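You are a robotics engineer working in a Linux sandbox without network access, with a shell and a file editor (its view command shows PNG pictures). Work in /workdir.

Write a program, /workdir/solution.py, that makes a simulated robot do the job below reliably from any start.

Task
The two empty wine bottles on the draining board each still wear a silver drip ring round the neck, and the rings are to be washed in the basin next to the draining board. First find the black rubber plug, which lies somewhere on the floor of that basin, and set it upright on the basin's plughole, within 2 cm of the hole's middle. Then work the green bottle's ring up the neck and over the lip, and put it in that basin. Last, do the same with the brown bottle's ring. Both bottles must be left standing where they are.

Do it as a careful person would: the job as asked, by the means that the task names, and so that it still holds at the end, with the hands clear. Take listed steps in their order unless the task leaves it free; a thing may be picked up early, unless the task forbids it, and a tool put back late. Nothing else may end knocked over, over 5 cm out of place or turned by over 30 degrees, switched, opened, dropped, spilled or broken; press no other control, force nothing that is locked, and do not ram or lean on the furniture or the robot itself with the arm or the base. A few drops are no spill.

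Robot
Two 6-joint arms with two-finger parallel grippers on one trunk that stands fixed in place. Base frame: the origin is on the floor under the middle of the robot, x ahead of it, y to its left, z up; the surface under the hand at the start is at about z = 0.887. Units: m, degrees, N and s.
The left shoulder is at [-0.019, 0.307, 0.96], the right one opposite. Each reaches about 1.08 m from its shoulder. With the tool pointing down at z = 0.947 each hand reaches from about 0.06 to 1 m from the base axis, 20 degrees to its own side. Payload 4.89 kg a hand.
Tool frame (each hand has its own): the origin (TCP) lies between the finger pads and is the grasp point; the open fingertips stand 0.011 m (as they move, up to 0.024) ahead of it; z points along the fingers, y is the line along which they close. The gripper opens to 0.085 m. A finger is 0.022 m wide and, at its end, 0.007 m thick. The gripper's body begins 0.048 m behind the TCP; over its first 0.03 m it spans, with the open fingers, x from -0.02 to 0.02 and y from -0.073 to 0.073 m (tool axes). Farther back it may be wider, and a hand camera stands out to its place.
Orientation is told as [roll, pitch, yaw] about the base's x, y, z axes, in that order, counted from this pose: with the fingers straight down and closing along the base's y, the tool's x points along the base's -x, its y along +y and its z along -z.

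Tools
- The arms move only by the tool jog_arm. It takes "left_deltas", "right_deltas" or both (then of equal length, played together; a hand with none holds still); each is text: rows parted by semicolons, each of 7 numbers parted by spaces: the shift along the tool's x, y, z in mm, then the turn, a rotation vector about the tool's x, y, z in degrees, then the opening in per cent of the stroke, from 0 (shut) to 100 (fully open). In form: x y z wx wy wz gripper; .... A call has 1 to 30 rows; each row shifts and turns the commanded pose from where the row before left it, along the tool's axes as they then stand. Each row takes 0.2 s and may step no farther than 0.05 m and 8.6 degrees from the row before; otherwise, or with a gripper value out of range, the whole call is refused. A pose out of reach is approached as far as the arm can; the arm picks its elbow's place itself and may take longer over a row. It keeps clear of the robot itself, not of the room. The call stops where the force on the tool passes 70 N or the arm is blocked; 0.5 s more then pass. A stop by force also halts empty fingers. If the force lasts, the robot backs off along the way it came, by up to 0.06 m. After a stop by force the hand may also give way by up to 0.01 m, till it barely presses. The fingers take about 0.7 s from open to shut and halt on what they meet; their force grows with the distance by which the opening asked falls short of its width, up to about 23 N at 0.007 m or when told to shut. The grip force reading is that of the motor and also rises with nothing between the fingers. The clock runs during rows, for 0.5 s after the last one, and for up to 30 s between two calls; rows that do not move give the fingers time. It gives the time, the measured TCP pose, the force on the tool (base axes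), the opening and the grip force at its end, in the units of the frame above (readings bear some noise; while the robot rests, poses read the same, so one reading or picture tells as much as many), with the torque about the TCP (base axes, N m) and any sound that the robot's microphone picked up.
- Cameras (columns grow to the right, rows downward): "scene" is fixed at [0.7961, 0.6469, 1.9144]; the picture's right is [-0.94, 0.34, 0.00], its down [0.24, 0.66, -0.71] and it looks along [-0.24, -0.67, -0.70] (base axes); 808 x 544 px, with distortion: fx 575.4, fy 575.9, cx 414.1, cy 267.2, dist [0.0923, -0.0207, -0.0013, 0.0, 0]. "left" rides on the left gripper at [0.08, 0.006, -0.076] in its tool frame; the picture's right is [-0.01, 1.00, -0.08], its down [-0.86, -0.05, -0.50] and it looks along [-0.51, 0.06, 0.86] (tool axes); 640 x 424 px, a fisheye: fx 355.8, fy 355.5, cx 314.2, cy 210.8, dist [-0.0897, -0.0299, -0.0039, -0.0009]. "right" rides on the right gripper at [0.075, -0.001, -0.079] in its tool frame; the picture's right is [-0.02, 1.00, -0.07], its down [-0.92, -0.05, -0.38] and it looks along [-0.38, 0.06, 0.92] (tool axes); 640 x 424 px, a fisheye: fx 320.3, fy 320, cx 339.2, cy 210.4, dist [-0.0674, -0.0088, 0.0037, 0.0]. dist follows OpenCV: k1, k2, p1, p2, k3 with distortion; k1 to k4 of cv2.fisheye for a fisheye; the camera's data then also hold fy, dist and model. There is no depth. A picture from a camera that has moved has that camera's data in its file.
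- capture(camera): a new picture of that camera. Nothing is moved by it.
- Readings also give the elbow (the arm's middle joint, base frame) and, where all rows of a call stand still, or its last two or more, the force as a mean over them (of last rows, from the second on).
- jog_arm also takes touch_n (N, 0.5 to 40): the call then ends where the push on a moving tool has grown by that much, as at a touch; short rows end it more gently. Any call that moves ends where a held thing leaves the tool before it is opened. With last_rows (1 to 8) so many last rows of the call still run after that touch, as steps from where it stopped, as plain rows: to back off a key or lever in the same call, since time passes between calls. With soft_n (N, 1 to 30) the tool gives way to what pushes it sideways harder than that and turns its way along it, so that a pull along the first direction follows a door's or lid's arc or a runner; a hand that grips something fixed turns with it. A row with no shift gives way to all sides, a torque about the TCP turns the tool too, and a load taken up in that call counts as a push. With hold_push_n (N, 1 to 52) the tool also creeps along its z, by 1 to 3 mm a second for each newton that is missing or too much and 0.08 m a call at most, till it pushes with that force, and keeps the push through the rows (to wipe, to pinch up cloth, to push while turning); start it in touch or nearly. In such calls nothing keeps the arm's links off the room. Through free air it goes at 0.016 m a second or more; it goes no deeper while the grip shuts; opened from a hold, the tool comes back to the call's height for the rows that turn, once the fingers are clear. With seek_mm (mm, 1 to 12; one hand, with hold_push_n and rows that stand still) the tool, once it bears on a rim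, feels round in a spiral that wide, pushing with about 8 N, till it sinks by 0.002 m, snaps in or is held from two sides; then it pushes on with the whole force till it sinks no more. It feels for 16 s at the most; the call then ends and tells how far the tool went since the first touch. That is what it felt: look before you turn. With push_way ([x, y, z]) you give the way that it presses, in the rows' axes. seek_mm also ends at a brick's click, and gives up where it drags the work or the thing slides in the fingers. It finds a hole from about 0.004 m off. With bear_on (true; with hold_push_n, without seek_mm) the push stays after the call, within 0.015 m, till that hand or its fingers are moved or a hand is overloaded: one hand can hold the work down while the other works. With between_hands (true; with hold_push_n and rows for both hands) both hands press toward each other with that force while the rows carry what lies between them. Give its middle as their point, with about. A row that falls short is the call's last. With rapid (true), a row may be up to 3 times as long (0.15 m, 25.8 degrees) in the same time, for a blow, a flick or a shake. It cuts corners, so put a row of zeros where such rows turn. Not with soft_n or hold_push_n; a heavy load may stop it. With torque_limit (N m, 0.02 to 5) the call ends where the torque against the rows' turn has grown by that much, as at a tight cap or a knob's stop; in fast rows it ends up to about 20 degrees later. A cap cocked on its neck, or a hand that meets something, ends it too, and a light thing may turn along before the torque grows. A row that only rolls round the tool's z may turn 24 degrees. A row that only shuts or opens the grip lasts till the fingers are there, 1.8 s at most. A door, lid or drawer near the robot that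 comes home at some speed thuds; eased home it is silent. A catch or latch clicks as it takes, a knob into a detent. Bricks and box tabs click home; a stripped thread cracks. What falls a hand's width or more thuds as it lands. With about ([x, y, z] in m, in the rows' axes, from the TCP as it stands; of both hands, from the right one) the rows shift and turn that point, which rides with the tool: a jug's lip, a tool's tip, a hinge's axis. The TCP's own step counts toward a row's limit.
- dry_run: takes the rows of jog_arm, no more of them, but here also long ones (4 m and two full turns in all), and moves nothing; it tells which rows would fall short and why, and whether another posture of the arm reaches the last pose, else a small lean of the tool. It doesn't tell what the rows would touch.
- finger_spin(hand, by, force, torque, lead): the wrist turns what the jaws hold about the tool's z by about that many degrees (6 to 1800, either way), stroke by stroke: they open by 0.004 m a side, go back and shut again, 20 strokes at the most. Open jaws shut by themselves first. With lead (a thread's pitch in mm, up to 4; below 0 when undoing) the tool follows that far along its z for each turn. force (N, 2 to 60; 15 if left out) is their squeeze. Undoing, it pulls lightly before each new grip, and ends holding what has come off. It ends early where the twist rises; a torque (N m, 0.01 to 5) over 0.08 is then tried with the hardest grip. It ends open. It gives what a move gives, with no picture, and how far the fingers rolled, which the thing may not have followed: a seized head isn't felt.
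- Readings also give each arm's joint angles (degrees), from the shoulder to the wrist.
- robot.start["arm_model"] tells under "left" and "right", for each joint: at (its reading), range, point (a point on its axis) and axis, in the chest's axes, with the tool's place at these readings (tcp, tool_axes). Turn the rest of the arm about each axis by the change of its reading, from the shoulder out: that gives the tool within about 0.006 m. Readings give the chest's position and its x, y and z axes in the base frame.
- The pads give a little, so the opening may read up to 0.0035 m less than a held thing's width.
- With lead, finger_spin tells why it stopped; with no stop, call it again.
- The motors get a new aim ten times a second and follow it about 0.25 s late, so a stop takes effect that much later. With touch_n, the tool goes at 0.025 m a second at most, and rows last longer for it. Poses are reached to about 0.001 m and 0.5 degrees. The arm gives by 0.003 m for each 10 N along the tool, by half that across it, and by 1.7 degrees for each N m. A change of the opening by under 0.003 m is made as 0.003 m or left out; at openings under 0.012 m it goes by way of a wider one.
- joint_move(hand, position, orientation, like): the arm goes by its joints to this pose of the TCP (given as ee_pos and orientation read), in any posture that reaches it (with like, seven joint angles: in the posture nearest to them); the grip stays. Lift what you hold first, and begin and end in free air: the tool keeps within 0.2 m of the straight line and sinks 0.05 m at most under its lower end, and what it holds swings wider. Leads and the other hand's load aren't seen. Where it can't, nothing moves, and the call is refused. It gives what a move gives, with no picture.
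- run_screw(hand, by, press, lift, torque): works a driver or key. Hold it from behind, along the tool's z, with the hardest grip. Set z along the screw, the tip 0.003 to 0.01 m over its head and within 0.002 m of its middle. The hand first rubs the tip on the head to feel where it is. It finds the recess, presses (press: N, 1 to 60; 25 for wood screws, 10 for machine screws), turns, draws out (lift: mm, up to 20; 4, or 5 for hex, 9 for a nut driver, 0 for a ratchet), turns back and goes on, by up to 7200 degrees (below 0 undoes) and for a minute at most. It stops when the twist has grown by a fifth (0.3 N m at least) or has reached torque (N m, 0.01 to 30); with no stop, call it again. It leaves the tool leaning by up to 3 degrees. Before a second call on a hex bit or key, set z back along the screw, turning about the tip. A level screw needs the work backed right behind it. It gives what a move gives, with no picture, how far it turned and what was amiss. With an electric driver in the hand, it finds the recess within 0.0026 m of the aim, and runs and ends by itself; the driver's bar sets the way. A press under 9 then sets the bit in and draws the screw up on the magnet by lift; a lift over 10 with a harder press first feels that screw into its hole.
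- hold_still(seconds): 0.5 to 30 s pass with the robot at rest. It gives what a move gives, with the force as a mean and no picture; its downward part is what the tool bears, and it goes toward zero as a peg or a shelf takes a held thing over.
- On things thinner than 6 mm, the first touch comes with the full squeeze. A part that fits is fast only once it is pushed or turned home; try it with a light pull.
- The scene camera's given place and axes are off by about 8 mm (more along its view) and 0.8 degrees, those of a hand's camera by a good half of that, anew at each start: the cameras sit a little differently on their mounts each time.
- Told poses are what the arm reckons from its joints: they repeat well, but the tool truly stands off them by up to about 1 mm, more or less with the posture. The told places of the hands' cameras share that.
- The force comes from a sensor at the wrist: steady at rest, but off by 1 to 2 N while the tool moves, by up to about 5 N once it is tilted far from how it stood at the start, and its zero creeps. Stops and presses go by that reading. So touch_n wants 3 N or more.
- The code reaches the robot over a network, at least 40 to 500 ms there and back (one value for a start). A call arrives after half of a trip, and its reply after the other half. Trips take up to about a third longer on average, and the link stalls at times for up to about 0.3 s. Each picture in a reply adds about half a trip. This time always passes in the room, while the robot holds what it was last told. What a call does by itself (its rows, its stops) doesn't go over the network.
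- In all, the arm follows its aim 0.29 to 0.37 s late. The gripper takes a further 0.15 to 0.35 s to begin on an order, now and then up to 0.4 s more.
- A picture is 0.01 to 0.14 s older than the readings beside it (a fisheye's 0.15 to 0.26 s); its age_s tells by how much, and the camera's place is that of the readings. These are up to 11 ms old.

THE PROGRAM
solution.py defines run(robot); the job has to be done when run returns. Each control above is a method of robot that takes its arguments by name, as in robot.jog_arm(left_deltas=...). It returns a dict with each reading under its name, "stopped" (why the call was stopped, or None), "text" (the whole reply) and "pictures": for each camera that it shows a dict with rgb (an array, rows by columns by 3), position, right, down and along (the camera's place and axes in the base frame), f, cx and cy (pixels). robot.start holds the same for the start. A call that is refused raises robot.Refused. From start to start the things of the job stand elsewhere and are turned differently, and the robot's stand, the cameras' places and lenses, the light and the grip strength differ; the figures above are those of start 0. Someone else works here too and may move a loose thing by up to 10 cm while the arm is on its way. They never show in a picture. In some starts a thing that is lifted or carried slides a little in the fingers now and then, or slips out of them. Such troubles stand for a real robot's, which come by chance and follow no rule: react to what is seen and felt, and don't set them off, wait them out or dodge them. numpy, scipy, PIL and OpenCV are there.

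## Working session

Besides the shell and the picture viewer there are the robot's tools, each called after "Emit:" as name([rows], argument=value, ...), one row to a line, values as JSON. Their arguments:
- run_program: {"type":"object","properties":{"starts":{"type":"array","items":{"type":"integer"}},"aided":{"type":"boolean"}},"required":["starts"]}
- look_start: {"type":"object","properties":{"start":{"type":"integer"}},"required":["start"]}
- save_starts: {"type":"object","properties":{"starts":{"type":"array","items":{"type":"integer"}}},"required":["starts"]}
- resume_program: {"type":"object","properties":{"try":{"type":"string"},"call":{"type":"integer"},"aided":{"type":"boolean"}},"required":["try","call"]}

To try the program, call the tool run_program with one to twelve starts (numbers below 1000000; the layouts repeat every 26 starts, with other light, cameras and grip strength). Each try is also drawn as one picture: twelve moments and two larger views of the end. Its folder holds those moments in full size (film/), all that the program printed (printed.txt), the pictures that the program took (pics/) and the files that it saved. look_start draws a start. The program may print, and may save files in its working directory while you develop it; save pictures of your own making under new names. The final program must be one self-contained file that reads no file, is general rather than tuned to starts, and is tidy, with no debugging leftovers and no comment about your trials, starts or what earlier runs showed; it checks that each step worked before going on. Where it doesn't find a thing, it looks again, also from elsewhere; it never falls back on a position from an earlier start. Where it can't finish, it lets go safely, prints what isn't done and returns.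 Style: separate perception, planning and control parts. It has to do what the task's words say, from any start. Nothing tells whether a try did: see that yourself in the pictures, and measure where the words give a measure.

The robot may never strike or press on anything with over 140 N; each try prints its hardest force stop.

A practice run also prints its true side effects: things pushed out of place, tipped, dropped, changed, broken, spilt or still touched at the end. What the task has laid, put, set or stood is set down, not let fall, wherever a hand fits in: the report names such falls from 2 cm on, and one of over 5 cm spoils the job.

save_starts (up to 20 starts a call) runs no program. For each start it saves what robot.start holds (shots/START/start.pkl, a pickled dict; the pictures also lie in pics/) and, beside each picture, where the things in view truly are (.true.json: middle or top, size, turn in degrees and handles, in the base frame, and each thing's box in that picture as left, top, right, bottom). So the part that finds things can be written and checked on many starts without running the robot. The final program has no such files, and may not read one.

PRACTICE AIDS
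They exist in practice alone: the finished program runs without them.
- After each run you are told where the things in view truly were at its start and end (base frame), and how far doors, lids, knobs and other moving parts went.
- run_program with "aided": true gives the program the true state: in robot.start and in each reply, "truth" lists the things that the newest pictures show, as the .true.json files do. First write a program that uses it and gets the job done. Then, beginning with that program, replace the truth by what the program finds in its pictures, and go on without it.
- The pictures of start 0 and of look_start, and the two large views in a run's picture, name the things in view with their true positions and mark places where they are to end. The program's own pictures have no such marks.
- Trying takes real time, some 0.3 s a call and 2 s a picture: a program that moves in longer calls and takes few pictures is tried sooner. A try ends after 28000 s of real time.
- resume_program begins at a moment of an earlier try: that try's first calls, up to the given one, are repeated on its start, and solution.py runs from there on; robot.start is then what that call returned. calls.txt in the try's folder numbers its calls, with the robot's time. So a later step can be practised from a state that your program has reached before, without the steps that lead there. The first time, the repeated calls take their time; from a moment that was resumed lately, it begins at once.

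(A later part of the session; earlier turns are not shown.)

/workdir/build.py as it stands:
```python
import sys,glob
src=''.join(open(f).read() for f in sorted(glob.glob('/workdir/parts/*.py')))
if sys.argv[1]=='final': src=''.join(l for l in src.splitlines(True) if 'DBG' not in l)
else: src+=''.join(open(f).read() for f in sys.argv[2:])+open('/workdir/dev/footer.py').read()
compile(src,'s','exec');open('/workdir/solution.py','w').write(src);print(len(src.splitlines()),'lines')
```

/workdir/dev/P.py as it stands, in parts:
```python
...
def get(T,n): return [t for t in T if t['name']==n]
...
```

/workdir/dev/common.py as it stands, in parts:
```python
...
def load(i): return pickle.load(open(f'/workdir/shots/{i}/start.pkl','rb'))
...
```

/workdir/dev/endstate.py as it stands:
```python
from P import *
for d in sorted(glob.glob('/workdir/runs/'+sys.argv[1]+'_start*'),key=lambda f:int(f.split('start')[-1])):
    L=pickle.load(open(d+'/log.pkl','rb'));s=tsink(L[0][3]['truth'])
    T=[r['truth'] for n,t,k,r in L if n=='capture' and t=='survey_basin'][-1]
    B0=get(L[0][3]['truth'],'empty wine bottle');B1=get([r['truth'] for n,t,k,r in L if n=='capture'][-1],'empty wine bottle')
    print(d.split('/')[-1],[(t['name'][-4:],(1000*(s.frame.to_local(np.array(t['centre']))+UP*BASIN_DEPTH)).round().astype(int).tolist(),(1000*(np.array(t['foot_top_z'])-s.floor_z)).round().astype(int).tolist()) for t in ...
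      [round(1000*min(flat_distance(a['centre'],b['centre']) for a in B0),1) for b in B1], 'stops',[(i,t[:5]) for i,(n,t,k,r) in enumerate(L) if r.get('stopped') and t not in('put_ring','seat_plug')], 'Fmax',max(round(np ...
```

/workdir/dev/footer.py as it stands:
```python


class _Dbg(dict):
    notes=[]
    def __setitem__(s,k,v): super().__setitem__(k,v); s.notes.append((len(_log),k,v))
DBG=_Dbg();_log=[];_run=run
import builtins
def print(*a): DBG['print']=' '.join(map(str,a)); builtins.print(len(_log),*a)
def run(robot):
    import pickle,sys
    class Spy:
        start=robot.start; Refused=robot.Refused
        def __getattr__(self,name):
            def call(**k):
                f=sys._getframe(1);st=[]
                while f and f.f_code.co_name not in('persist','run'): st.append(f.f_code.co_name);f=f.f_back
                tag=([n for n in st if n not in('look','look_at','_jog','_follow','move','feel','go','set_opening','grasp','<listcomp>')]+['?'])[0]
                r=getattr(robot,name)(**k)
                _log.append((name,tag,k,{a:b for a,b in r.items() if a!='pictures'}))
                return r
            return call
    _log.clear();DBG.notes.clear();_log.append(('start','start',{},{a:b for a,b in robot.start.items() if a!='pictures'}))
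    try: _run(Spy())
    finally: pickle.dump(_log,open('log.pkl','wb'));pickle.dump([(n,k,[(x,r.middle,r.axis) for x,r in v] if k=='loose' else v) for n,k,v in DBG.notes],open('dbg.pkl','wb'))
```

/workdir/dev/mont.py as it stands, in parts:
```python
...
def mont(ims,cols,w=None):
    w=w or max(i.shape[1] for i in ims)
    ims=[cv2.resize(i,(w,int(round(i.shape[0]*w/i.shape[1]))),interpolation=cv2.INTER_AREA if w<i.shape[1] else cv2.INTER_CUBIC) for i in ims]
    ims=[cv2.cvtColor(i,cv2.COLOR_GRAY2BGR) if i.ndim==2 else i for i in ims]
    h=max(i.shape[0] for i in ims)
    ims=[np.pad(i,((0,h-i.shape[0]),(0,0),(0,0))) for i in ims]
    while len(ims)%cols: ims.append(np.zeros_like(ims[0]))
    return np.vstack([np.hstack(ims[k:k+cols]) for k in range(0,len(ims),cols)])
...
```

```bash
cd /workdir; cp solution.py dev/final_v1.py; ls runs/012_start22 runs/012_start22/pics | tr '\n' ' '; echo; tail -22 runs/012_start22/calls.txt | cut -c1-110; cat dev/mont.py dev/common.py
```

```text
runs/012_start22: calls.txt film film.png pics printed.txt solution.py  runs/012_start22/pics: 000_left.json 000_left.png 000_right.json 000_right.png 000_scene.json 000_scene.png 002_left.json 002_left.png 005_left.json 005_left.png 007_right.json 007_right.png 010_right.json 010_right.png 014_left.json 014_left.png 016_left.json 016_left.png 020_left.json 020_left.png 029_left.json 029_left.png 033_right.json 033_right.png 035_right.json 035_right.png 038_right.json 038_right.png 040_right.json 040_right.png 043_right.json 043_right.png 045_right.json 045_right.png 048_right.json 048_right.png 054_right.json 054_right.png 066_right.json 066_right.png 068_right.json 068_right.png 071_right.json 071_right.png 073_right.json 073_right.png 076_right.json 076_right.png 078_right.json 078_right.png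 080_right.json 080_right.png 083_right.json 083_right.png 085_right.json 085_right.png 091_right.json 091_right.png 102_right.json 102_right.png 104_right.json 104_right.png 107_right.json 107_right.png 109_right.json 109_right.png 
66 132.6 s jog_arm
67 132.7 s capture
68 134.3 s jog_arm
69 136.5 s jog_arm
70 138.3 s jog_arm
71 142.4 s jog_arm
72 142.5 s capture
73 147.1 s jog_arm
74 154.4 s jog_arm
75 156.3 s jog_arm
76 162.4 s jog_arm
77 164.2 s jog_arm
78 166.5 s jog_arm
79 172.0 s jog_arm
80 172.1 s capture
81 174.1 s jog_arm
82 174.2 s capture
83 180.9 s jog_arm
84 181.0 s capture
85 183.4 s jog_arm
86 183.6 s capture
87 187.4 s jog_arm
import sys,cv2,numpy as np
def mont(ims,cols,w=None):
    w=w or max(i.shape[1] for i in ims)
    ims=[cv2.resize(i,(w,int(round(i.shape[0]*w/i.shape[1]))),interpolation=cv2.INTER_AREA if w<i.shape[1] else cv2.INTER_CUBIC) for i in ims]
    ims=[cv2.cvtColor(i,cv2.COLOR_GRAY2BGR) if i.ndim==2 else i for i in ims]
    h=max(i.shape[0] for i in ims)
    ims=[np.pad(i,((0,h-i.shape[0]),(0,0),(0,0))) for i in ims]
    while len(ims)%cols: ims.append(np.zeros_like(ims[0]))
    return np.vstack([np.hstack(ims[k:k+cols]) for k in range(0,len(ims),cols)])
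if __name__=='__main__':
    cols=int(sys.argv[1]);w=int(sys.argv[2])
    ims=[]
    for f in sys.argv[3:]:
        im=cv2.imread(f);cv2.putText(im,f.split('/')[-1][:-4],(5,18),0,0.6,(0,0,255),2);ims.append(im)
    cv2.imwrite('/workdir/pics/m.png',mont(ims,cols,w))
import pickle,json,glob,os
import numpy as np, cv2
def load(i): return pickle.load(open(f'/workdir/shots/{i}/start.pkl','rb'))
def truth(i):
    seen={}
    for c in ('scene','left','right'):
        for t in json.load(open(f'/workdir/shots/{i}/pics/000_{c}.true.json'))['things']:
            seen[(t['name'],tuple(t.get('centre',t.get('top'))))]=t
    return list(seen.values())
def sinkpose(T):
    t=[t for t in T if t['name']=='right sink bowl'][0]
    return np.array([t['centre'][0],t['centre'][1],t['foot_top_z'][1]]),np.radians(t['yaw']+90)
def Rz(a): return np.array([[np.cos(a),-np.sin(a),0],[np.sin(a),np.cos(a),0],[0,0,1]])
def camR(p):
    R=np.array([p['right'],p['down'],p['along']],float).T
    u,_,v=np.linalg.svd(R); return u@v
def proj(p,X):
    c=(np.asarray(X)-p['position'])@camR(p)
    d=p['dist']
    if p['model']=='fisheye':
        r=np.hypot(c[...,0],c[...,1])+1e-12; th=np.arctan2(r,c[...,2]); t2=th*th
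        s=th*(1+t2*(d[0]+t2*(d[1]+t2*(d[2]+t2*d[3]))))/r
        x,y=c[...,0]*s,c[...,1]*s
    else:
        a,b=c[...,0]/c[...,2],c[...,1]/c[...,2]; r2=a*a+b*b
        k=1+r2*(d[0]+r2*(d[1]+r2*d[4]))
        x=a*k+2*d[2]*a*b+d[3]*(r2+2*a*a); y=b*k+d[2]*(r2+2*b*b)+2*d[3]*a*b
    return np.stack([p['f']*x+p['cx'],p['fy']*y+p['cy']],-1)
def ray(p,uv):
    K=np.array([[p['f'],0,p['cx']],[0,p['fy'],p['cy']],[0,0,1]])
    uv=np.asarray(uv,float).reshape(-1,1,2)
    n=(cv2.fisheye.undistortPoints(uv,K,np.array(p['dist'],float)) if p['model']=='fisheye' else cv2.undistortPoints(uv,K,np.array(p['dist'],float))).reshape(-1,2)
    d=np.c_[n,np.ones(len(n))]@camR(p).T
    return d/np.linalg.norm(d,axis=1,keepdims=True)
def tri(Os,Ds):
    A=np.zeros((3,3));b=np.zeros(3)
    for o,d in zip(Os,Ds):
        M=np.eye(3)-np.outer(d,d);A+=M;b+=M@o
    x=np.linalg.solve(A,b)
    return x,[np.linalg.norm(np.cross(x-o,d)) for o,d in zip(Os,Ds)]
def loadrun(d):
    """list of dict(tag,cam,pic,reading,truth,call)"""
    d=d if d.startswith('/') else '/workdir/runs/'+d
    log=pickle.load(open(d+'/log.pkl','rb'));out=[];reading=None;fs=sorted((f[:-4] for f in glob.glob(d+'/pics/*.png') if '/000_' not in f),key=lambda f:int(f.split('/')[-1].split('_')[0]))
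    for k,(name,tag,args,r) in enumerate(log):
        if 't' in r: reading=r
        for c in (('scene','left','right') if name=='start' else [args['camera']] if name=='capture' else []):
            f=f'{d}/pics/000_{c}' if name=='start' else fs.pop(0);assert f.endswith(c)
            p=json.load(open(f+'.json'));p={a:(np.array(b) if isinstance(b,list) else b) for a,b in p.items()}
            p['rgb']=cv2.imread(f+'.png')[:,:,::-1].copy()
            out.append(dict(tag=tag,cam=c,pic=p,reading=reading,truth=r.get('truth'),call=k))
    return out
```

```bash
cd /workdir/dev; cat > lastbasin.py <<'E'
import sys,glob,json,cv2,numpy as np
from mont import mont
ims=[]
for d in sorted(glob.glob('/workdir/runs/'+sys.argv[1]+'_start*'),key=lambda f:int(f.split('start')[-1])):
    if len(sys.argv)>2 and d.split('start')[-1] not in sys.argv[2:]: continue
    fs=sorted(glob.glob(d+'/pics/*.png'),key=lambda f:int(f.split('/')[-1].split('_')[0]))
    def basin(f):
        j=json.load(open(f[:-4]+'.json'));return j['along'][0]<-0.3 and j['position'][2]<1.2
    f=[f for f in fs if basin(f)][-1]
    im=cv2.imread(f)[40:330,130:530].copy();im=np.clip(im*(110/np.median(im)),0,255).astype(np.uint8);cv2.putText(im,d.split('_')[-1],(5,25),0,0.8,(0,0,255),2);ims.append(im)
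cv2.imwrite('/workdir/pics/m.png',mont(ims,min(4,len(ims)),380))
E
python lastbasin.py 012
```

```text
Traceback (most recent call last):
  File "/workdir/dev/lastbasin.py", line 9, in <module>
    f=[f for f in fs if basin(f)][-1]
      ~~~~~~~~~~~~~~~~~~~~~~~~~~~^^^^
IndexError: list index out of range
```

View /workdir/pics/m.png

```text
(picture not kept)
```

```bash
cd /workdir/dev; sed -i "s/return j\['along'\]\[0\]<-0.3 and j\['position'\]\[2\]<1.2/return j['position'][1]>-0.2 and j['position'][2]<1.22/" lastbasin.py; python lastbasin.py 012
```

```text
(no output)
```

View /workdir/pics/m.png

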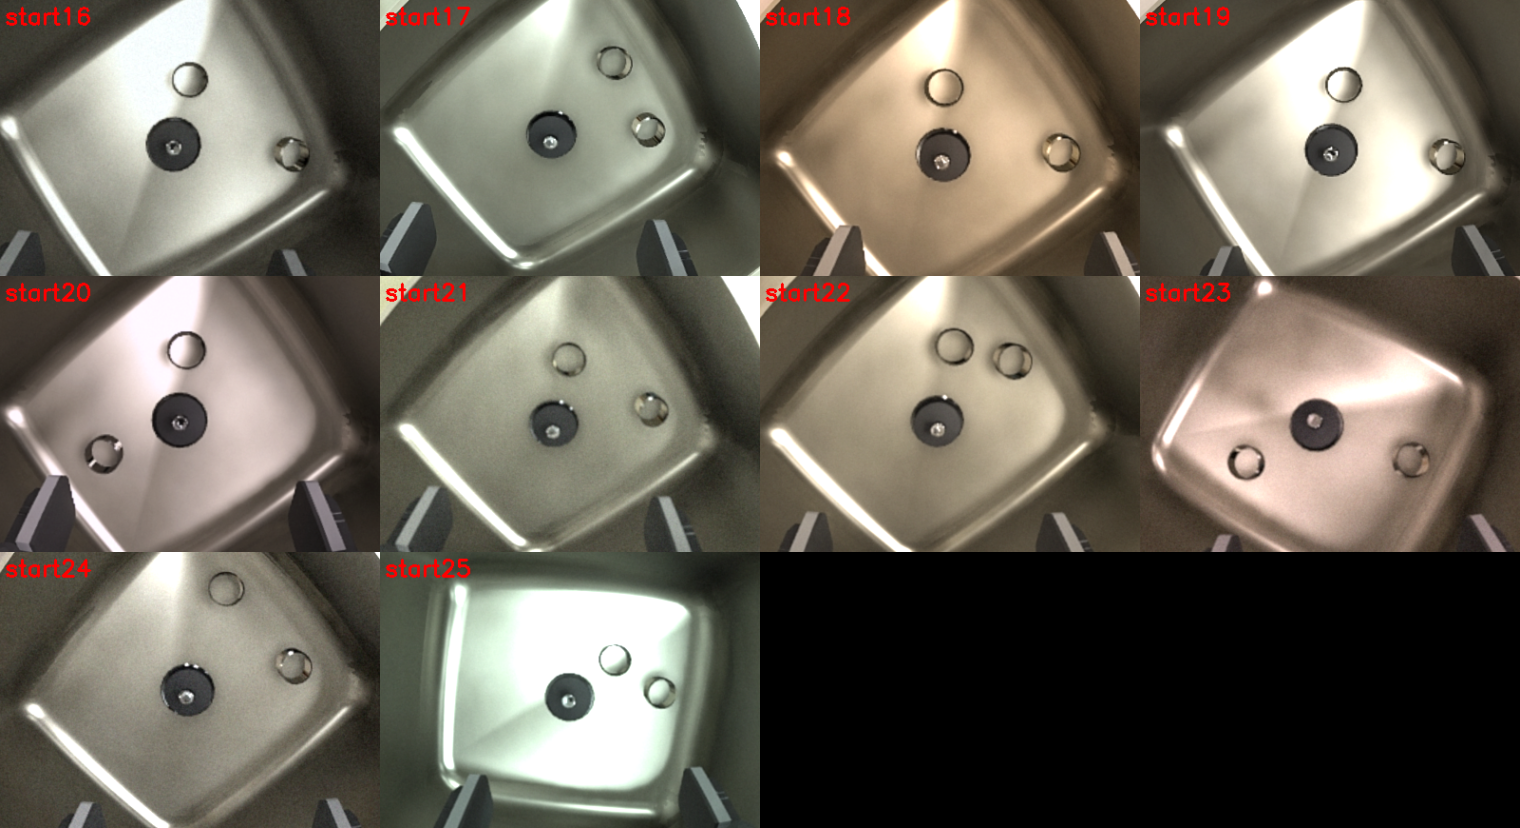

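```bash
cd /workdir/dev; python - <<'E'
import glob,cv2
from mont import mont
ims=[]
for s,(a,b) in ((20,(20,44)),(24,(26,34)),(23,(32,38))):
    fs=sorted(glob.glob(f'/workdir/runs/012_start{s}/pics/*.png'),key=lambda f:int(f.split('/')[-1].split('_')[0]))
    print(s,len(fs))
    if s==23: a,b=len(fs)-8,len(fs)-6
    for f in fs[a:b]:
        im=cv2.imread(f);cv2.putText(im,f'{s} '+f.split('/')[-1][:-4],(5,45),0,1.4,(0,0,255),3);ims.append(im)
cv2.imwrite('/workdir/pics/m.png',mont(ims,6,300))
E
```

```text
20 52
24 41
23 37
```

View /workdir/pics/m.png

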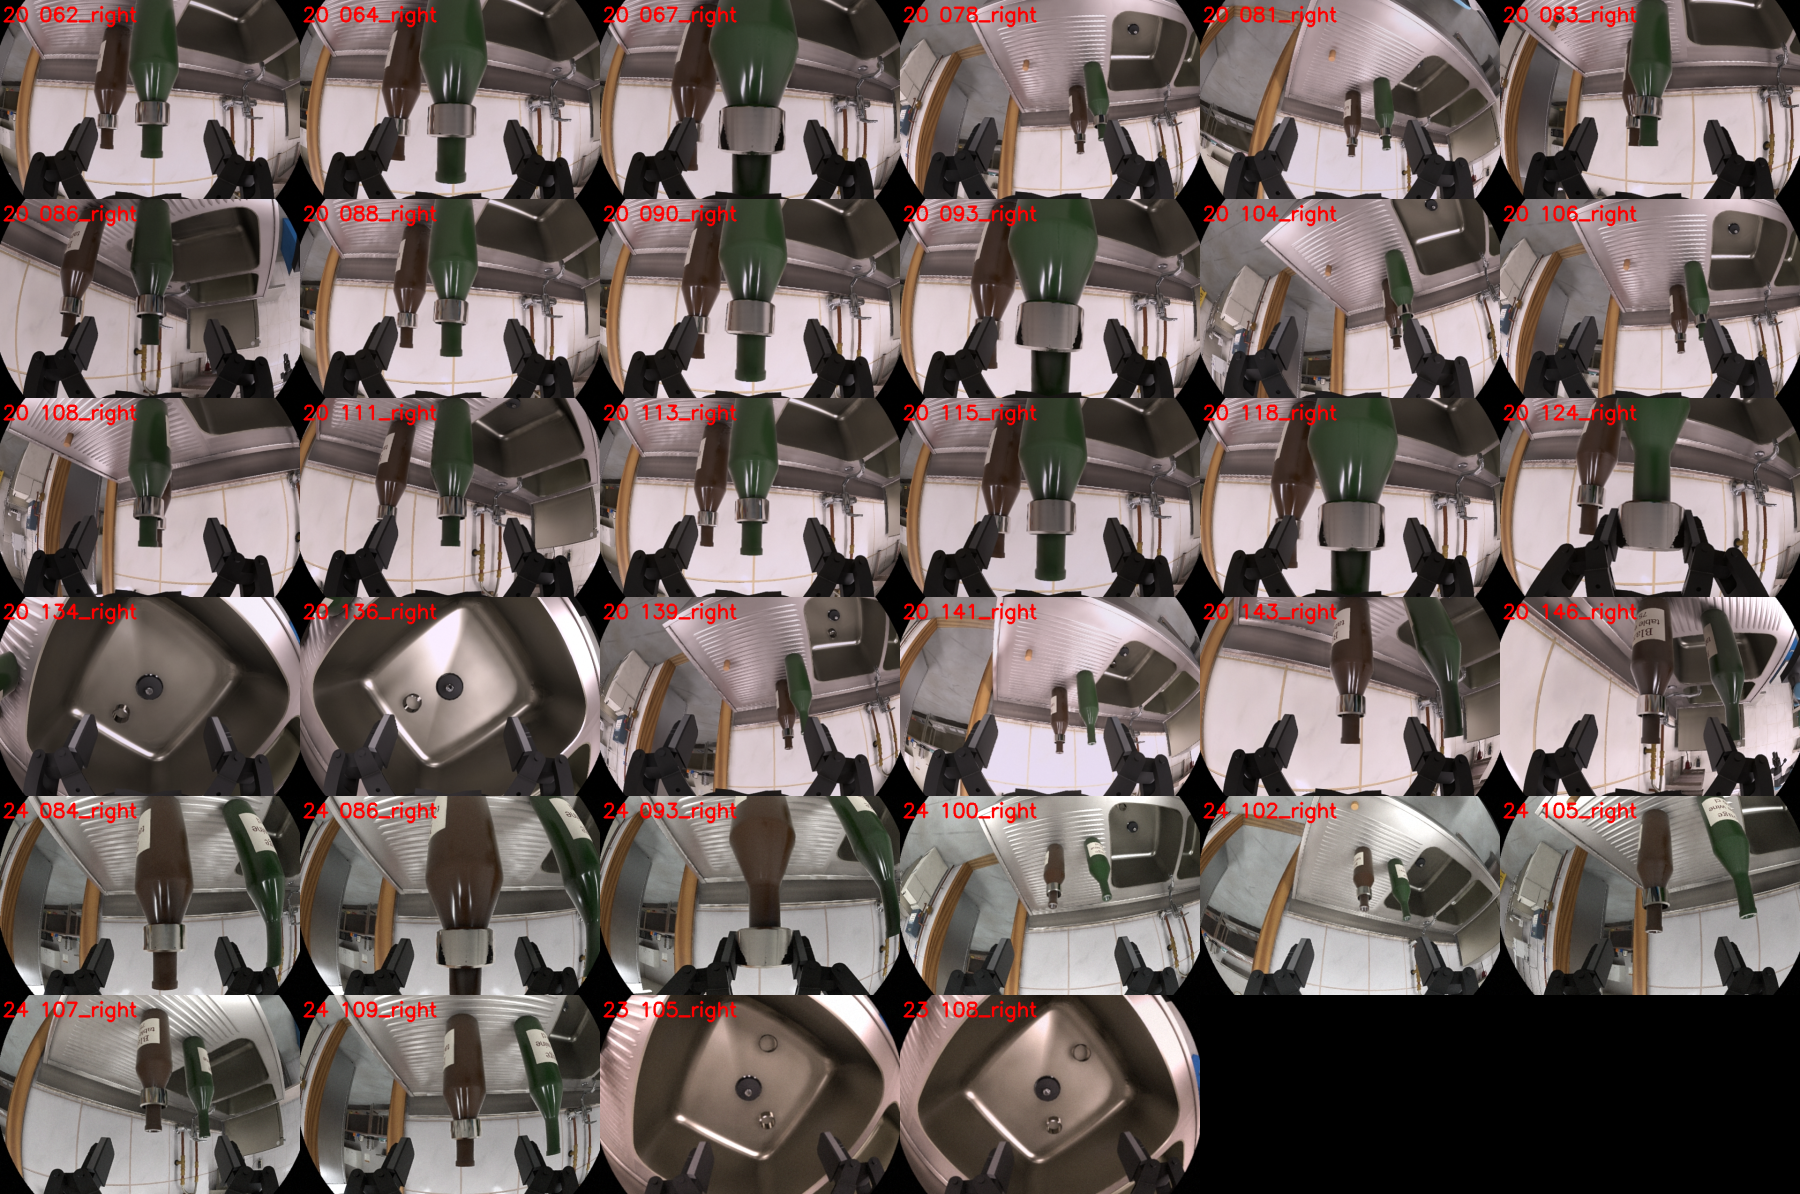

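```bash
cd /workdir; python build.py dev; cat dev/margins.py | head -30
```

```text
1554 lines
import sys,glob,pickle,numpy as np,collections
V=collections.defaultdict(list)
for pre in sys.argv[1:]:
  for d in glob.glob(f'/workdir/runs/{pre}_start*'):
    try: N=pickle.load(open(d+'/dbg.pkl','rb'));L=pickle.load(open(d+'/log.pkl','rb'))
    except Exception: continue
    nm=d.split('/')[-1].replace('_start','/')
    for i,k,v in N:
        tag=L[i-1][1];w=f'{nm}@{i-1}'
        if k=='sink': V['sink>.12'].append((v,w))
        if k=='hole': V['hole>.5'].append((v[1][0],w))
        if k=='plug': V['plug>.33'].append((v[0],w));V['-plug2'].append((v[1],w))
        if k=='bottle': V['bottle>.15'].append((v[0],w));V['-bottle2/1'].append((v[1]/v[0],w))
        if k.startswith('measure_'): V['measure>.4'].append((np.sort(v)[-2],w))
        if k=='shift': V['shift>.55 '+tag].append((v[0],w))
        if k=='ring': V['ring>.35 '+tag].append((v[0],w))
        if k=='refit': V['refit>.42'].append((np.mean(v),w))
        if k=='loose':
            for s in [x[0] if isinstance(x,tuple) else x for x in v]: V['loose>.44' if s>.44 else '-loose<.44'].append((s,w))
for k,v in V.items():
    v=sorted(v,reverse=k[0]=='-');print(k,len(v),' '.join(f'{a:.2f}({b})' for a,b in v[:5]),'med %.2f'%np.median([a for a,b in v]))
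```

Emit:
run_program(starts=[20,23,42,43,44,45,46,47,48,49,50,51], aided=true)

```text
start 20: the program ran to its end; ended at 192 s after 87 calls; force stops 0; side effects: none; picture: runs/013_start20/film.png
truly, at the start (base frame, m): sink plug middle [0.621, -0.008, 0.661], turned -55.0 degrees; right sink bowl plughole top [0.733, -0.033, 0.647], turned -93.0 degrees; napkin ring middle [0.756, -0.311, 1.131], turned 105.0 degrees; right sink bowl middle [0.733, -0.033, 0.761], turned -93.0 degrees; napkin ring middle [0.893, -0.39, 1.131], turned 25.0 degrees; empty wine bottle middle [0.756, -0.311, 1.039], turned 105.0 degrees; empty wine bottle middle [0.893, -0.39, 1.039], turned 25.0 degrees
truly, at the end (base frame, m): sink plug middle [0.731, -0.032, 0.668], turned -59.0 degrees; right sink bowl plughole top [0.733, -0.033, 0.647], turned -93.0 degrees; napkin ring middle [0.843, -0.066, 0.663], turned 62.0 degrees; right sink bowl middle [0.733, -0.033, 0.761], turned -93.0 degrees; napkin ring middle [0.669, -0.106, 0.663], turned -105.0 degrees; empty wine bottle middle [0.756, -0.311, 1.039], turned 105.0 degrees; empty wine bottle middle [0.894, -0.39, 1.039], turned 25.0 degrees
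truly, parts that move: mixer spout turns from -45 (shut) to 45 (open) degrees: 19 at the start, 19 to 19 on the way, 19 at the end; mixer lever turns from 0 (shut) to 28 (open) degrees: -0 at the start, -0 to -0 on the way, -0 at the end; mixer head turns from -60 (shut) to 60 (open) degrees: -60 at the start, -60 to -60 on the way, -60 at the end; extractor switch turns from -10 (shut) to 10 (open) degrees: -10 at the start, -10 to -10 on the way, -10 at the end
88 Done: the plug is on and both rings are in the basin.

start 23: the program ran to its end; ended at 235 s after 96 calls; force stops 0; side effects: none; picture: runs/013_start23/film.png
truly, at the start (base frame, m): sink plug middle [0.655, 0.027, 0.668], turned -137.0 degrees; right sink bowl plughole top [0.757, -0.017, 0.654], turned -94.0 degrees; napkin ring middle [0.524, -0.288, 1.12], turned 104.0 degrees; right sink bowl middle [0.757, -0.017, 0.768], turned -94.0 degrees; napkin ring middle [0.711, -0.397, 1.12], turned -100.0 degrees; empty wine bottle middle [0.524, -0.288, 1.037], turned 104.0 degrees; empty wine bottle middle [0.711, -0.397, 1.037], turned -100.0 degrees
truly, at the end (base frame, m): sink plug middle [0.757, -0.015, 0.674], turned -137.0 degrees; right sink bowl plughole top [0.757, -0.017, 0.654], turned -94.0 degrees; napkin ring middle [0.621, -0.029, 0.669], turned -13.0 degrees; right sink bowl middle [0.757, -0.017, 0.768], turned -94.0 degrees; napkin ring middle [0.82, 0.071, 0.669], turned -127.0 degrees; empty wine bottle middle [0.524, -0.288, 1.037], turned 104.0 degrees; empty wine bottle middle [0.711, -0.397, 1.037], turned -100.0 degrees
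truly, parts that move: mixer spout turns from -45 (shut) to 45 (open) degrees: 19 at the start, 19 to 19 on the way, 19 at the end; mixer lever turns from 0 (shut) to 28 (open) degrees: -0 at the start, -0 to -0 on the way, -0 at the end; mixer head turns from -60 (shut) to 60 (open) degrees: -60 at the start, -60 to -60 on the way, -60 at the end
84 Setback in putting the brown bottle's ring in the basin: the ring isn't seen in the basin
97 Done: the plug is on and both rings are in the basin.

start 42: the program ran to its end; ended at 231 s after 87 calls; force stops 0; side effects: none; picture: runs/013_start42/film.png
truly, at the start (base frame, m): sink plug middle [0.74, 0.088, 0.662], turned 71.0 degrees; right sink bowl plughole top [0.731, -0.006, 0.647], turned -93.0 degrees; napkin ring middle [0.575, -0.315, 1.102], turned 78.0 degrees; right sink bowl middle [0.731, -0.006, 0.761], turned -93.0 degrees; napkin ring middle [0.692, -0.462, 1.102], turned -156.0 degrees; empty wine bottle middle [0.575, -0.315, 1.022], turned 78.0 degrees; empty wine bottle middle [0.692, -0.462, 1.022], turned -156.0 degrees
truly, at the end (base frame, m): sink plug middle [0.732, -0.006, 0.668], turned 175.0 degrees; right sink bowl plughole top [0.731, -0.006, 0.647], turned -93.0 degrees; napkin ring middle [0.666, -0.069, 0.663], turned -43.0 degrees; right sink bowl middle [0.731, -0.006, 0.761], turned -93.0 degrees; napkin ring middle [0.605, 0.093, 0.663], turned 13.0 degrees; empty wine bottle middle [0.575, -0.315, 1.022], turned 78.0 degrees; empty wine bottle middle [0.692, -0.462, 1.022], turned -156.0 degrees
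truly, parts that move: mixer spout turns from -45 (shut) to 45 (open) degrees: 19 at the start, 19 to 19 on the way, 19 at the end; mixer lever turns from 0 (shut) to 28 (open) degrees: -0 at the start, -0 to -0 on the way, -0 at the end; mixer head turns from -60 (shut) to 60 (open) degrees: -60 at the start, -60 to -60 on the way, -60 at the end; extractor switch turns from -10 (shut) to 10 (open) degrees: -10 at the start, -10 to -10 on the way, -10 at the end
88 Done: the plug is on and both rings are in the basin.

start 43: the program ran to its end; ended at 229 s after 103 calls; force stops 0; side effects: none; picture: runs/013_start43/film.png
truly, at the start (base frame, m): sink plug middle [0.695, 0.073, 0.67], turned -160.0 degrees; right sink bowl plughole top [0.78, 0.112, 0.656], turned -84.0 degrees; napkin ring middle [0.778, -0.243, 1.127], turned 30.0 degrees; right sink bowl middle [0.78, 0.112, 0.77], turned -84.0 degrees; napkin ring middle [0.834, -0.497, 1.127], turned 72.0 degrees; empty wine bottle middle [0.778, -0.243, 1.039], turned 30.0 degrees; empty wine bottle middle [0.834, -0.496, 1.039], turned 73.0 degrees
truly, at the end (base frame, m): sink plug middle [0.78, 0.111, 0.677], turned -168.0 degrees; right sink bowl plughole top [0.78, 0.112, 0.656], turned -84.0 degrees; napkin ring middle [0.647, 0.048, 0.67], turned -116.0 degrees; right sink bowl middle [0.78, 0.112, 0.77], turned -84.0 degrees; napkin ring middle [0.656, 0.162, 0.67], turned -111.0 degrees; empty wine bottle middle [0.778, -0.242, 1.039], turned 29.0 degrees; empty wine bottle middle [0.834, -0.496, 1.039], turned 73.0 degrees
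truly, parts that move: mixer spout turns from -45 (shut) to 45 (open) degrees: 19 at the start, 19 to 19 on the way, 19 at the end; mixer lever turns from 0 (shut) to 28 (open) degrees: -0 at the start, -0 to -0 on the way, -0 at the end; mixer head turns from -60 (shut) to 60 (open) degrees: -60 at the start, -60 to -60 on the way, -60 at the end; extractor switch turns from -10 (shut) to 10 (open) degrees: -10 at the start, -10 to -10 on the way, -10 at the end
20 Setback in setting the plug on the plughole: the fingers shut to 0 mm, so they don't hold the plug's knob
104 Done: the plug is on and both rings are in the basin.

start 44: the program ran to its end; ended at 188 s after 88 calls; force stops 0; side effects: none; picture: runs/013_start44/film.png
truly, at the start (base frame, m): sink plug middle [0.697, -0.067, 0.653], turned -26.0 degrees; right sink bowl plughole top [0.757, -0.004, 0.638], turned -90.0 degrees; napkin ring middle [0.588, -0.34, 1.126], turned 36.0 degrees; right sink bowl middle [0.757, -0.004, 0.752], turned -90.0 degrees; napkin ring middle [0.626, -0.602, 1.126], turned -125.0 degrees; empty wine bottle middle [0.588, -0.34, 1.034], turned 36.0 degrees; empty wine bottle middle [0.626, -0.602, 1.034], turned -125.0 degrees; wine cork middle [0.504, -0.54, 0.899], turned -99.0 degrees
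truly, at the end (base frame, m): sink plug middle [0.757, -0.004, 0.66], turned -30.0 degrees; right sink bowl plughole top [0.757, -0.004, 0.638], turned -90.0 degrees; napkin ring middle [0.696, -0.076, 0.653], turned -78.0 degrees; right sink bowl middle [0.757, -0.004, 0.752], turned -90.0 degrees; napkin ring middle [0.625, 0.083, 0.653], turned 52.0 degrees; empty wine bottle middle [0.588, -0.34, 1.034], turned 36.0 degrees; empty wine bottle middle [0.626, -0.602, 1.034], turned -125.0 degrees
truly, parts that move: mixer spout turns from -45 (shut) to 45 (open) degrees: 19 at the start, 19 to 19 on the way, 19 at the end; mixer lever turns from 0 (shut) to 28 (open) degrees: -0 at the start, -0 to -0 on the way, -0 at the end; mixer head turns from -60 (shut) to 60 (open) degrees: -60 at the start, -60 to -60 on the way, -60 at the end
89 Done: the plug is on and both rings are in the basin.

start 45: the program ran to its end; ended at 202 s after 96 calls; force stops 0; side effects: none; picture: runs/013_start45/film.png
truly, at the start (base frame, m): sink plug middle [0.729, -0.026, 0.67], turned -94.0 degrees; right sink bowl plughole top [0.803, -0.049, 0.656], turned -92.0 degrees; napkin ring middle [0.63, -0.43, 1.112], turned -73.0 degrees; right sink bowl middle [0.803, -0.049, 0.77], turned -92.0 degrees; napkin ring middle [0.89, -0.554, 1.112], turned 93.0 degrees; empty wine bottle middle [0.63, -0.43, 1.033], turned -73.0 degrees; empty wine bottle middle [0.89, -0.554, 1.033], turned 93.0 degrees
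truly, at the end (base frame, m): sink plug middle [0.804, -0.048, 0.677], turned -123.0 degrees; right sink bowl plughole top [0.803, -0.049, 0.656], turned -92.0 degrees; napkin ring middle [0.739, -0.11, 0.672], turned -165.0 degrees; right sink bowl middle [0.803, -0.049, 0.77], turned -92.0 degrees; napkin ring middle [0.669, 0.05, 0.672], turned -109.0 degrees; empty wine bottle middle [0.63, -0.43, 1.033], turned -73.0 degrees; empty wine bottle middle [0.89, -0.554, 1.033], turned 93.0 degrees
truly, parts that move: mixer spout turns from -45 (shut) to 45 (open) degrees: 19 at the start, 19 to 19 on the way, 19 at the end; mixer lever turns from 0 (shut) to 28 (open) degrees: -0 at the start, -0 to -0 on the way, -0 at the end; mixer head turns from -60 (shut) to 60 (open) degrees: -60 at the start, -60 to -60 on the way, -60 at the end; extractor switch turns from -10 (shut) to 10 (open) degrees: -10 at the start, -10 to -10 on the way, -10 at the end
14 Setback in setting the plug on the plughole: the plug isn't where it was
97 Done: the plug is on and both rings are in the basin.

start 46: the program ran to its end; ended at 181 s after 87 calls; force stops 0; side effects: none; picture: runs/013_start46/film.png
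truly, at the start (base frame, m): sink plug middle [0.621, -0.008, 0.661], turned -55.0 degrees; right sink bowl plughole top [0.733, -0.033, 0.647], turned -93.0 degrees; napkin ring middle [0.756, -0.311, 1.131], turned 105.0 degrees; right sink bowl middle [0.733, -0.033, 0.761], turned -93.0 degrees; napkin ring middle [0.893, -0.39, 1.131], turned 25.0 degrees; empty wine bottle middle [0.756, -0.311, 1.039], turned 105.0 degrees; empty wine bottle middle [0.893, -0.39, 1.039], turned 25.0 degrees
truly, at the end (base frame, m): sink plug middle [0.732, -0.032, 0.668], turned -63.0 degrees; right sink bowl plughole top [0.733, -0.033, 0.647], turned -93.0 degrees; napkin ring middle [0.838, -0.036, 0.663], turned 58.0 degrees; right sink bowl middle [0.733, -0.033, 0.761], turned -93.0 degrees; napkin ring middle [0.667, -0.095, 0.663], turned -100.0 degrees; empty wine bottle middle [0.756, -0.311, 1.039], turned 105.0 degrees; empty wine bottle middle [0.893, -0.39, 1.039], turned 25.0 degrees
truly, parts that move: mixer spout turns from -45 (shut) to 45 (open) degrees: 19 at the start, 19 to 19 on the way, 19 at the end; mixer lever turns from 0 (shut) to 28 (open) degrees: -0 at the start, -0 to -0 on the way, -0 at the end; mixer head turns from -60 (shut) to 60 (open) degrees: -60 at the start, -60 to -60 on the way, -60 at the end; extractor switch turns from -10 (shut) to 10 (open) degrees: -10 at the start, -10 to -10 on the way, -10 at the end
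88 Done: the plug is on and both rings are in the basin.

start 47: the program ran to its end; ended at 224 s after 114 calls; force stops 0; side effects: none; picture: runs/013_start47/film.png
truly, at the start (base frame, m): sink plug middle [0.697, 0.091, 0.659], turned 97.0 degrees; right sink bowl plughole top [0.76, 0.096, 0.644], turned -83.0 degrees; napkin ring middle [0.59, -0.343, 1.129], turned 165.0 degrees; right sink bowl middle [0.76, 0.096, 0.758], turned -83.0 degrees; napkin ring middle [0.851, -0.348, 1.129], turned 36.0 degrees; empty wine bottle middle [0.59, -0.343, 1.037], turned 165.0 degrees; empty wine bottle middle [0.851, -0.348, 1.037], turned 36.0 degrees
truly, at the end (base frame, m): sink plug middle [0.76, 0.097, 0.665], turned 97.0 degrees; right sink bowl plughole top [0.76, 0.096, 0.644], turned -83.0 degrees; napkin ring middle [0.681, 0.025, 0.66], turned 64.0 degrees; right sink bowl middle [0.76, 0.096, 0.758], turned -83.0 degrees; napkin ring middle [0.619, 0.149, 0.66], turned -180.0 degrees; empty wine bottle middle [0.59, -0.343, 1.037], turned 165.0 degrees; empty wine bottle middle [0.851, -0.348, 1.037], turned 36.0 degrees
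truly, parts that move: mixer spout turns from -45 (shut) to 45 (open) degrees: 19 at the start, 19 to 19 on the way, 19 at the end; mixer lever turns from 0 (shut) to 28 (open) degrees: -0 at the start, -0 to -0 on the way, -0 at the end; mixer head turns from -60 (shut) to 60 (open) degrees: -60 at the start, -60 to -60 on the way, -60 at the end; extractor switch turns from -10 (shut) to 10 (open) degrees: -10 at the start, -10 to -10 on the way, -10 at the end
50 Setback in putting the green bottle's ring in the basin: what the fingers held slipped out
115 Done: the plug is on and both rings are in the basin.

start 48: the program ran to its end; ended at 224 s after 109 calls; force stops 0; side effects: none; picture: runs/013_start48/film.png
truly, at the start (base frame, m): sink plug middle [0.685, 0.129, 0.652], turned -146.0 degrees; right sink bowl plughole top [0.772, 0.063, 0.637], turned -83.0 degrees; napkin ring middle [0.781, -0.233, 1.097], turned -17.0 degrees; right sink bowl middle [0.772, 0.063, 0.751], turned -83.0 degrees; napkin ring middle [0.972, -0.395, 1.097], turned 17.0 degrees; empty wine bottle middle [0.781, -0.233, 1.017], turned -17.0 degrees; empty wine bottle middle [0.972, -0.395, 1.017], turned 17.0 degrees
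truly, at the end (base frame, m): sink plug middle [0.771, 0.064, 0.658], turned -139.0 degrees; right sink bowl plughole top [0.772, 0.063, 0.637], turned -83.0 degrees; napkin ring middle [0.715, -0.016, 0.652], turned -141.0 degrees; right sink bowl middle [0.772, 0.063, 0.751], turned -83.0 degrees; napkin ring middle [0.639, 0.022, 0.652], turned -121.0 degrees; empty wine bottle middle [0.781, -0.233, 1.017], turned -17.0 degrees; empty wine bottle middle [0.972, -0.395, 1.017], turned 16.0 degrees
truly, parts that move: mixer spout turns from -45 (shut) to 45 (open) degrees: 19 at the start, 19 to 19 on the way, 19 at the end; mixer lever turns from 0 (shut) to 28 (open) degrees: -0 at the start, -0 to -0 on the way, -0 at the end; mixer head turns from -60 (shut) to 60 (open) degrees: -60 at the start, -60 to -60 on the way, -60 at the end; extractor switch turns from -10 (shut) to 10 (open) degrees: -10 at the start, -10 to -10 on the way, -10 at the end
75 Setback in putting the brown bottle's ring in the basin: what the fingers held slipped out
110 Done: the plug is on and both rings are in the basin.

start 49: the program ran to its end; ended at 219 s after 99 calls; force stops 0; side effects: none; picture: runs/013_start49/film.png
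truly, at the start (base frame, m): sink plug middle [0.655, 0.027, 0.668], turned -137.0 degrees; right sink bowl plughole top [0.757, -0.017, 0.654], turned -94.0 degrees; napkin ring middle [0.524, -0.288, 1.12], turned 104.0 degrees; right sink bowl middle [0.757, -0.017, 0.768], turned -94.0 degrees; napkin ring middle [0.711, -0.397, 1.12], turned -100.0 degrees; empty wine bottle middle [0.524, -0.288, 1.037], turned 104.0 degrees; empty wine bottle middle [0.711, -0.397, 1.037], turned -100.0 degrees
truly, at the end (base frame, m): sink plug middle [0.757, -0.015, 0.675], turned -137.0 degrees; right sink bowl plughole top [0.757, -0.017, 0.654], turned -94.0 degrees; napkin ring middle [0.621, -0.025, 0.669], turned 3.0 degrees; right sink bowl middle [0.757, -0.017, 0.768], turned -94.0 degrees; napkin ring middle [0.816, 0.077, 0.669], turned -135.0 degrees; empty wine bottle middle [0.524, -0.288, 1.037], turned 104.0 degrees; empty wine bottle middle [0.711, -0.397, 1.037], turned -101.0 degrees
truly, parts that move: mixer spout turns from -45 (shut) to 45 (open) degrees: 19 at the start, 19 to 19 on the way, 19 at the end; mixer lever turns from 0 (shut) to 28 (open) degrees: -0 at the start, -0 to -0 on the way, -0 at the end; mixer head turns from -60 (shut) to 60 (open) degrees: -60 at the start, -60 to -60 on the way, -60 at the end
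14 Setback in setting the plug on the plughole: the plug isn't where it was
100 Done: the plug is on and both rings are in the basin.

start 50: the program ran to its end; ended at 183 s after 90 calls; force stops 0; side effects: none; picture: runs/013_start50/film.png
truly, at the start (base frame, m): sink plug middle [0.738, 0.091, 0.654], turned -4.0 degrees; right sink bowl plughole top [0.801, 0.07, 0.64], turned -84.0 degrees; napkin ring middle [0.771, -0.212, 1.093], turned -121.0 degrees; right sink bowl middle [0.801, 0.07, 0.754], turned -84.0 degrees; napkin ring middle [0.79, -0.356, 1.093], turned 20.0 degrees; empty wine bottle middle [0.771, -0.212, 1.014], turned -121.0 degrees; empty wine bottle middle [0.79, -0.356, 1.014], turned 20.0 degrees
truly, at the end (base frame, m): sink plug middle [0.8, 0.072, 0.661], turned -4.0 degrees; right sink bowl plughole top [0.801, 0.07, 0.64], turned -84.0 degrees; napkin ring middle [0.673, -0.012, 0.654], turned 121.0 degrees; right sink bowl middle [0.801, 0.07, 0.754], turned -84.0 degrees; napkin ring middle [0.663, 0.12, 0.654], turned -169.0 degrees; empty wine bottle middle [0.771, -0.212, 1.014], turned -121.0 degrees; empty wine bottle middle [0.79, -0.356, 1.014], turned 20.0 degrees
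truly, parts that move: mixer spout turns from -45 (shut) to 45 (open) degrees: 19 at the start, 19 to 19 on the way, 19 at the end; mixer lever turns from 0 (shut) to 28 (open) degrees: -0 at the start, -0 to -0 on the way, -0 at the end; mixer head turns from -60 (shut) to 60 (open) degrees: -60 at the start, -60 to -60 on the way, -60 at the end
91 Done: the plug is on and both rings are in the basin.

start 51: the program ran to its end; ended at 185 s after 87 calls; force stops 0; side effects: none; picture: runs/013_start51/film.png
truly, at the start (base frame, m): sink plug middle [0.7, 0.097, 0.661], turned -135.0 degrees; right sink bowl plughole top [0.761, 0.081, 0.646], turned -83.0 degrees; napkin ring middle [0.641, -0.188, 1.111], turned 90.0 degrees; right sink bowl middle [0.761, 0.081, 0.76], turned -83.0 degrees; napkin ring middle [0.911, -0.329, 1.111], turned -14.0 degrees; empty wine bottle middle [0.641, -0.188, 1.027], turned 90.0 degrees; empty wine bottle middle [0.911, -0.329, 1.027], turned -14.0 degrees
truly, at the end (base frame, m): sink plug middle [0.76, 0.083, 0.667], turned -135.0 degrees; right sink bowl plughole top [0.761, 0.081, 0.646], turned -83.0 degrees; napkin ring middle [0.627, 0.048, 0.661], turned -54.0 degrees; right sink bowl middle [0.761, 0.081, 0.76], turned -83.0 degrees; napkin ring middle [0.704, 0.009, 0.661], turned -106.0 degrees; empty wine bottle middle [0.641, -0.188, 1.027], turned 90.0 degrees; empty wine bottle middle [0.911, -0.329, 1.027], turned -14.0 degrees
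truly, parts that move: mixer spout turns from -45 (shut) to 45 (open) degrees: 19 at the start, 19 to 19 on the way, 19 at the end; mixer lever turns from 0 (shut) to 28 (open) degrees: -0 at the start, -0 to -0 on the way, -0 at the end; mixer head turns from -60 (shut) to 60 (open) degrees: -60 at the start, -60 to -60 on the way, -60 at the end; extractor switch turns from -10 (shut) to 10 (open) degrees: -10 at the start, -10 to -10 on the way, -10 at the end
88 Done: the plug is on and both rings are in the basin.
```

```bash
cd /workdir; python build.py final; cmp solution.py dev/final_v1.py; cd dev; python margins.py 013; python endstate.py 013 | sed 's/.*\] \[\([0-9., ]*\)\] stops/[\1] stops/' | cut -c1-150; python - <<'E'
from P import *
for d in sorted(glob.glob('/workdir/runs/013_start*')):
    L=pickle.load(open(d+'/log.pkl','rb'));prev=None
    for i,(n,t,k,r) in enumerate(L):
        T=get(r.get('truth') or [],'sink plug')
        if T and n=='capture':
            c=np.array(T[0]['centre'])
            if prev is not None and np.linalg.norm(c-prev[0])>.004 and t!='carry_plug': print(d[-7:],'plug moved',prev[1],i,t,(1000*(c-prev[0])).round(),'maxF',max([round(np.linalg.norm(q[3]['left_force']),1) for q in L[prev[1]:i] if 't' in q[3]]))
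            prev=c,i
        if r.get('stopped') and 'left the tool' in r['stopped']: print(d[-7:],i,t,r['stopped'][:120],r['right_force'])
E
```

```text
1520 lines
sink>.12 12 0.25(013/43@0) 0.27(013/45@0) 0.32(013/44@0) 0.33(013/46@0) 0.33(013/23@0) med 0.34
plug>.33 80 0.11(013/43@16) 0.45(013/20@16) 0.50(013/23@16) 0.50(013/46@16) 0.51(013/48@16) med 0.88
-plug2 80 0.23(013/46@23) 0.23(013/47@109) 0.22(013/20@16) 0.22(013/47@80) 0.21(013/42@17) med 0.11
bottle>.15 110 0.42(013/45@37) 0.42(013/45@8) 0.45(013/23@57) 0.47(013/23@8) 0.48(013/23@28) med 0.67
-bottle2/1 110 0.87(013/23@8) 0.87(013/23@57) 0.84(013/23@28) 0.76(013/23@95) 0.71(013/46@86) med 0.46
measure>.4 110 0.24(013/47@30) 0.29(013/47@8) 0.37(013/47@53) 0.40(013/49@36) 0.42(013/45@37) med 0.66
hole>.5 15 0.73(013/45@19) 0.79(013/51@11) 0.83(013/47@13) 0.83(013/50@11) 0.88(013/45@11) med 0.92
refit>.42 52 0.55(013/44@63) 0.59(013/44@61) 0.61(013/44@32) 0.62(013/44@34) 0.64(013/42@61) med 0.75
ring>.35 measure_ring 26 0.68(013/43@77) 0.69(013/23@63) 0.69(013/45@43) 0.70(013/51@34) 0.71(013/23@34) med 0.75
shift>.55 grip_ring 52 0.72(013/20@38) 0.76(013/44@65) 0.77(013/44@67) 0.78(013/42@67) 0.80(013/45@47) med 0.91
ring>.35 survey_board 3 0.11(013/23@87) 0.57(013/48@78) 0.70(013/47@55) med 0.57
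shift>.55 work_ring_off 24 0.78(013/43@86) 0.85(013/47@99) 0.88(013/48@93) 0.89(013/44@72) 0.89(013/46@43) med 0.94
loose>.44 37 0.59(013/46@82) 0.60(013/46@53) 0.62(013/44@83) 0.64(013/23@91) 0.65(013/20@82) med 0.84
-loose<.44 581 0.41(013/44@53) 0.41(013/23@83) 0.38(013/43@67) 0.36(013/43@98) 0.36(013/23@53) med 0.23
[0.0, 1.0] stops [(20, 'carry')] Fmax 6.4
[0.0, 0.0] stops [(20, 'carry')] Fmax 3.2
[0.0, 0.0] stops [(21, 'carry')] Fmax 3.7
[1.0, 0.0] stops [(34, 'carry')] Fmax 1.8
[0.0, 0.0] stops [(20, 'carry')] Fmax 3.6
[0.0, 0.0] stops [(28, 'carry')] Fmax 3.4
[0.0, 0.0] stops [(20, 'carry')] Fmax 4.6
[0.0, 0.0] stops [(22, 'carry'), (46, 'work_')] Fmax 2.7
[0.0, 0.0] stops [(20, 'carry'), (71, 'work_')] Fmax 3.7
[0.0, 0.0] stops [(28, 'carry')] Fmax 3.2
[0.0, 0.0] stops [(20, 'carry')] Fmax 2.3
[0.0, 0.0] stops [(20, 'carry')] Fmax 2.7
start43 plug moved 13 16 take_plug [ 55. -41.   0.] maxF 1.1
start45 plug moved 11 13 take_plug [47. 38.  0.] maxF 1.2
start47 46 work_ring_off stopped in row 12 (right hand): the held thing left the tool; the commanded pose is now the measured one [-0.2, -0.5, 0.2]
start48 71 work_ring_off stopped in row 10 (right hand): the held thing left the tool; the commanded pose is now the measured one [-0.6, 2.7, -0.8]
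start49 plug moved 11 13 take_plug [87. 37.  0.] maxF 0.4
```

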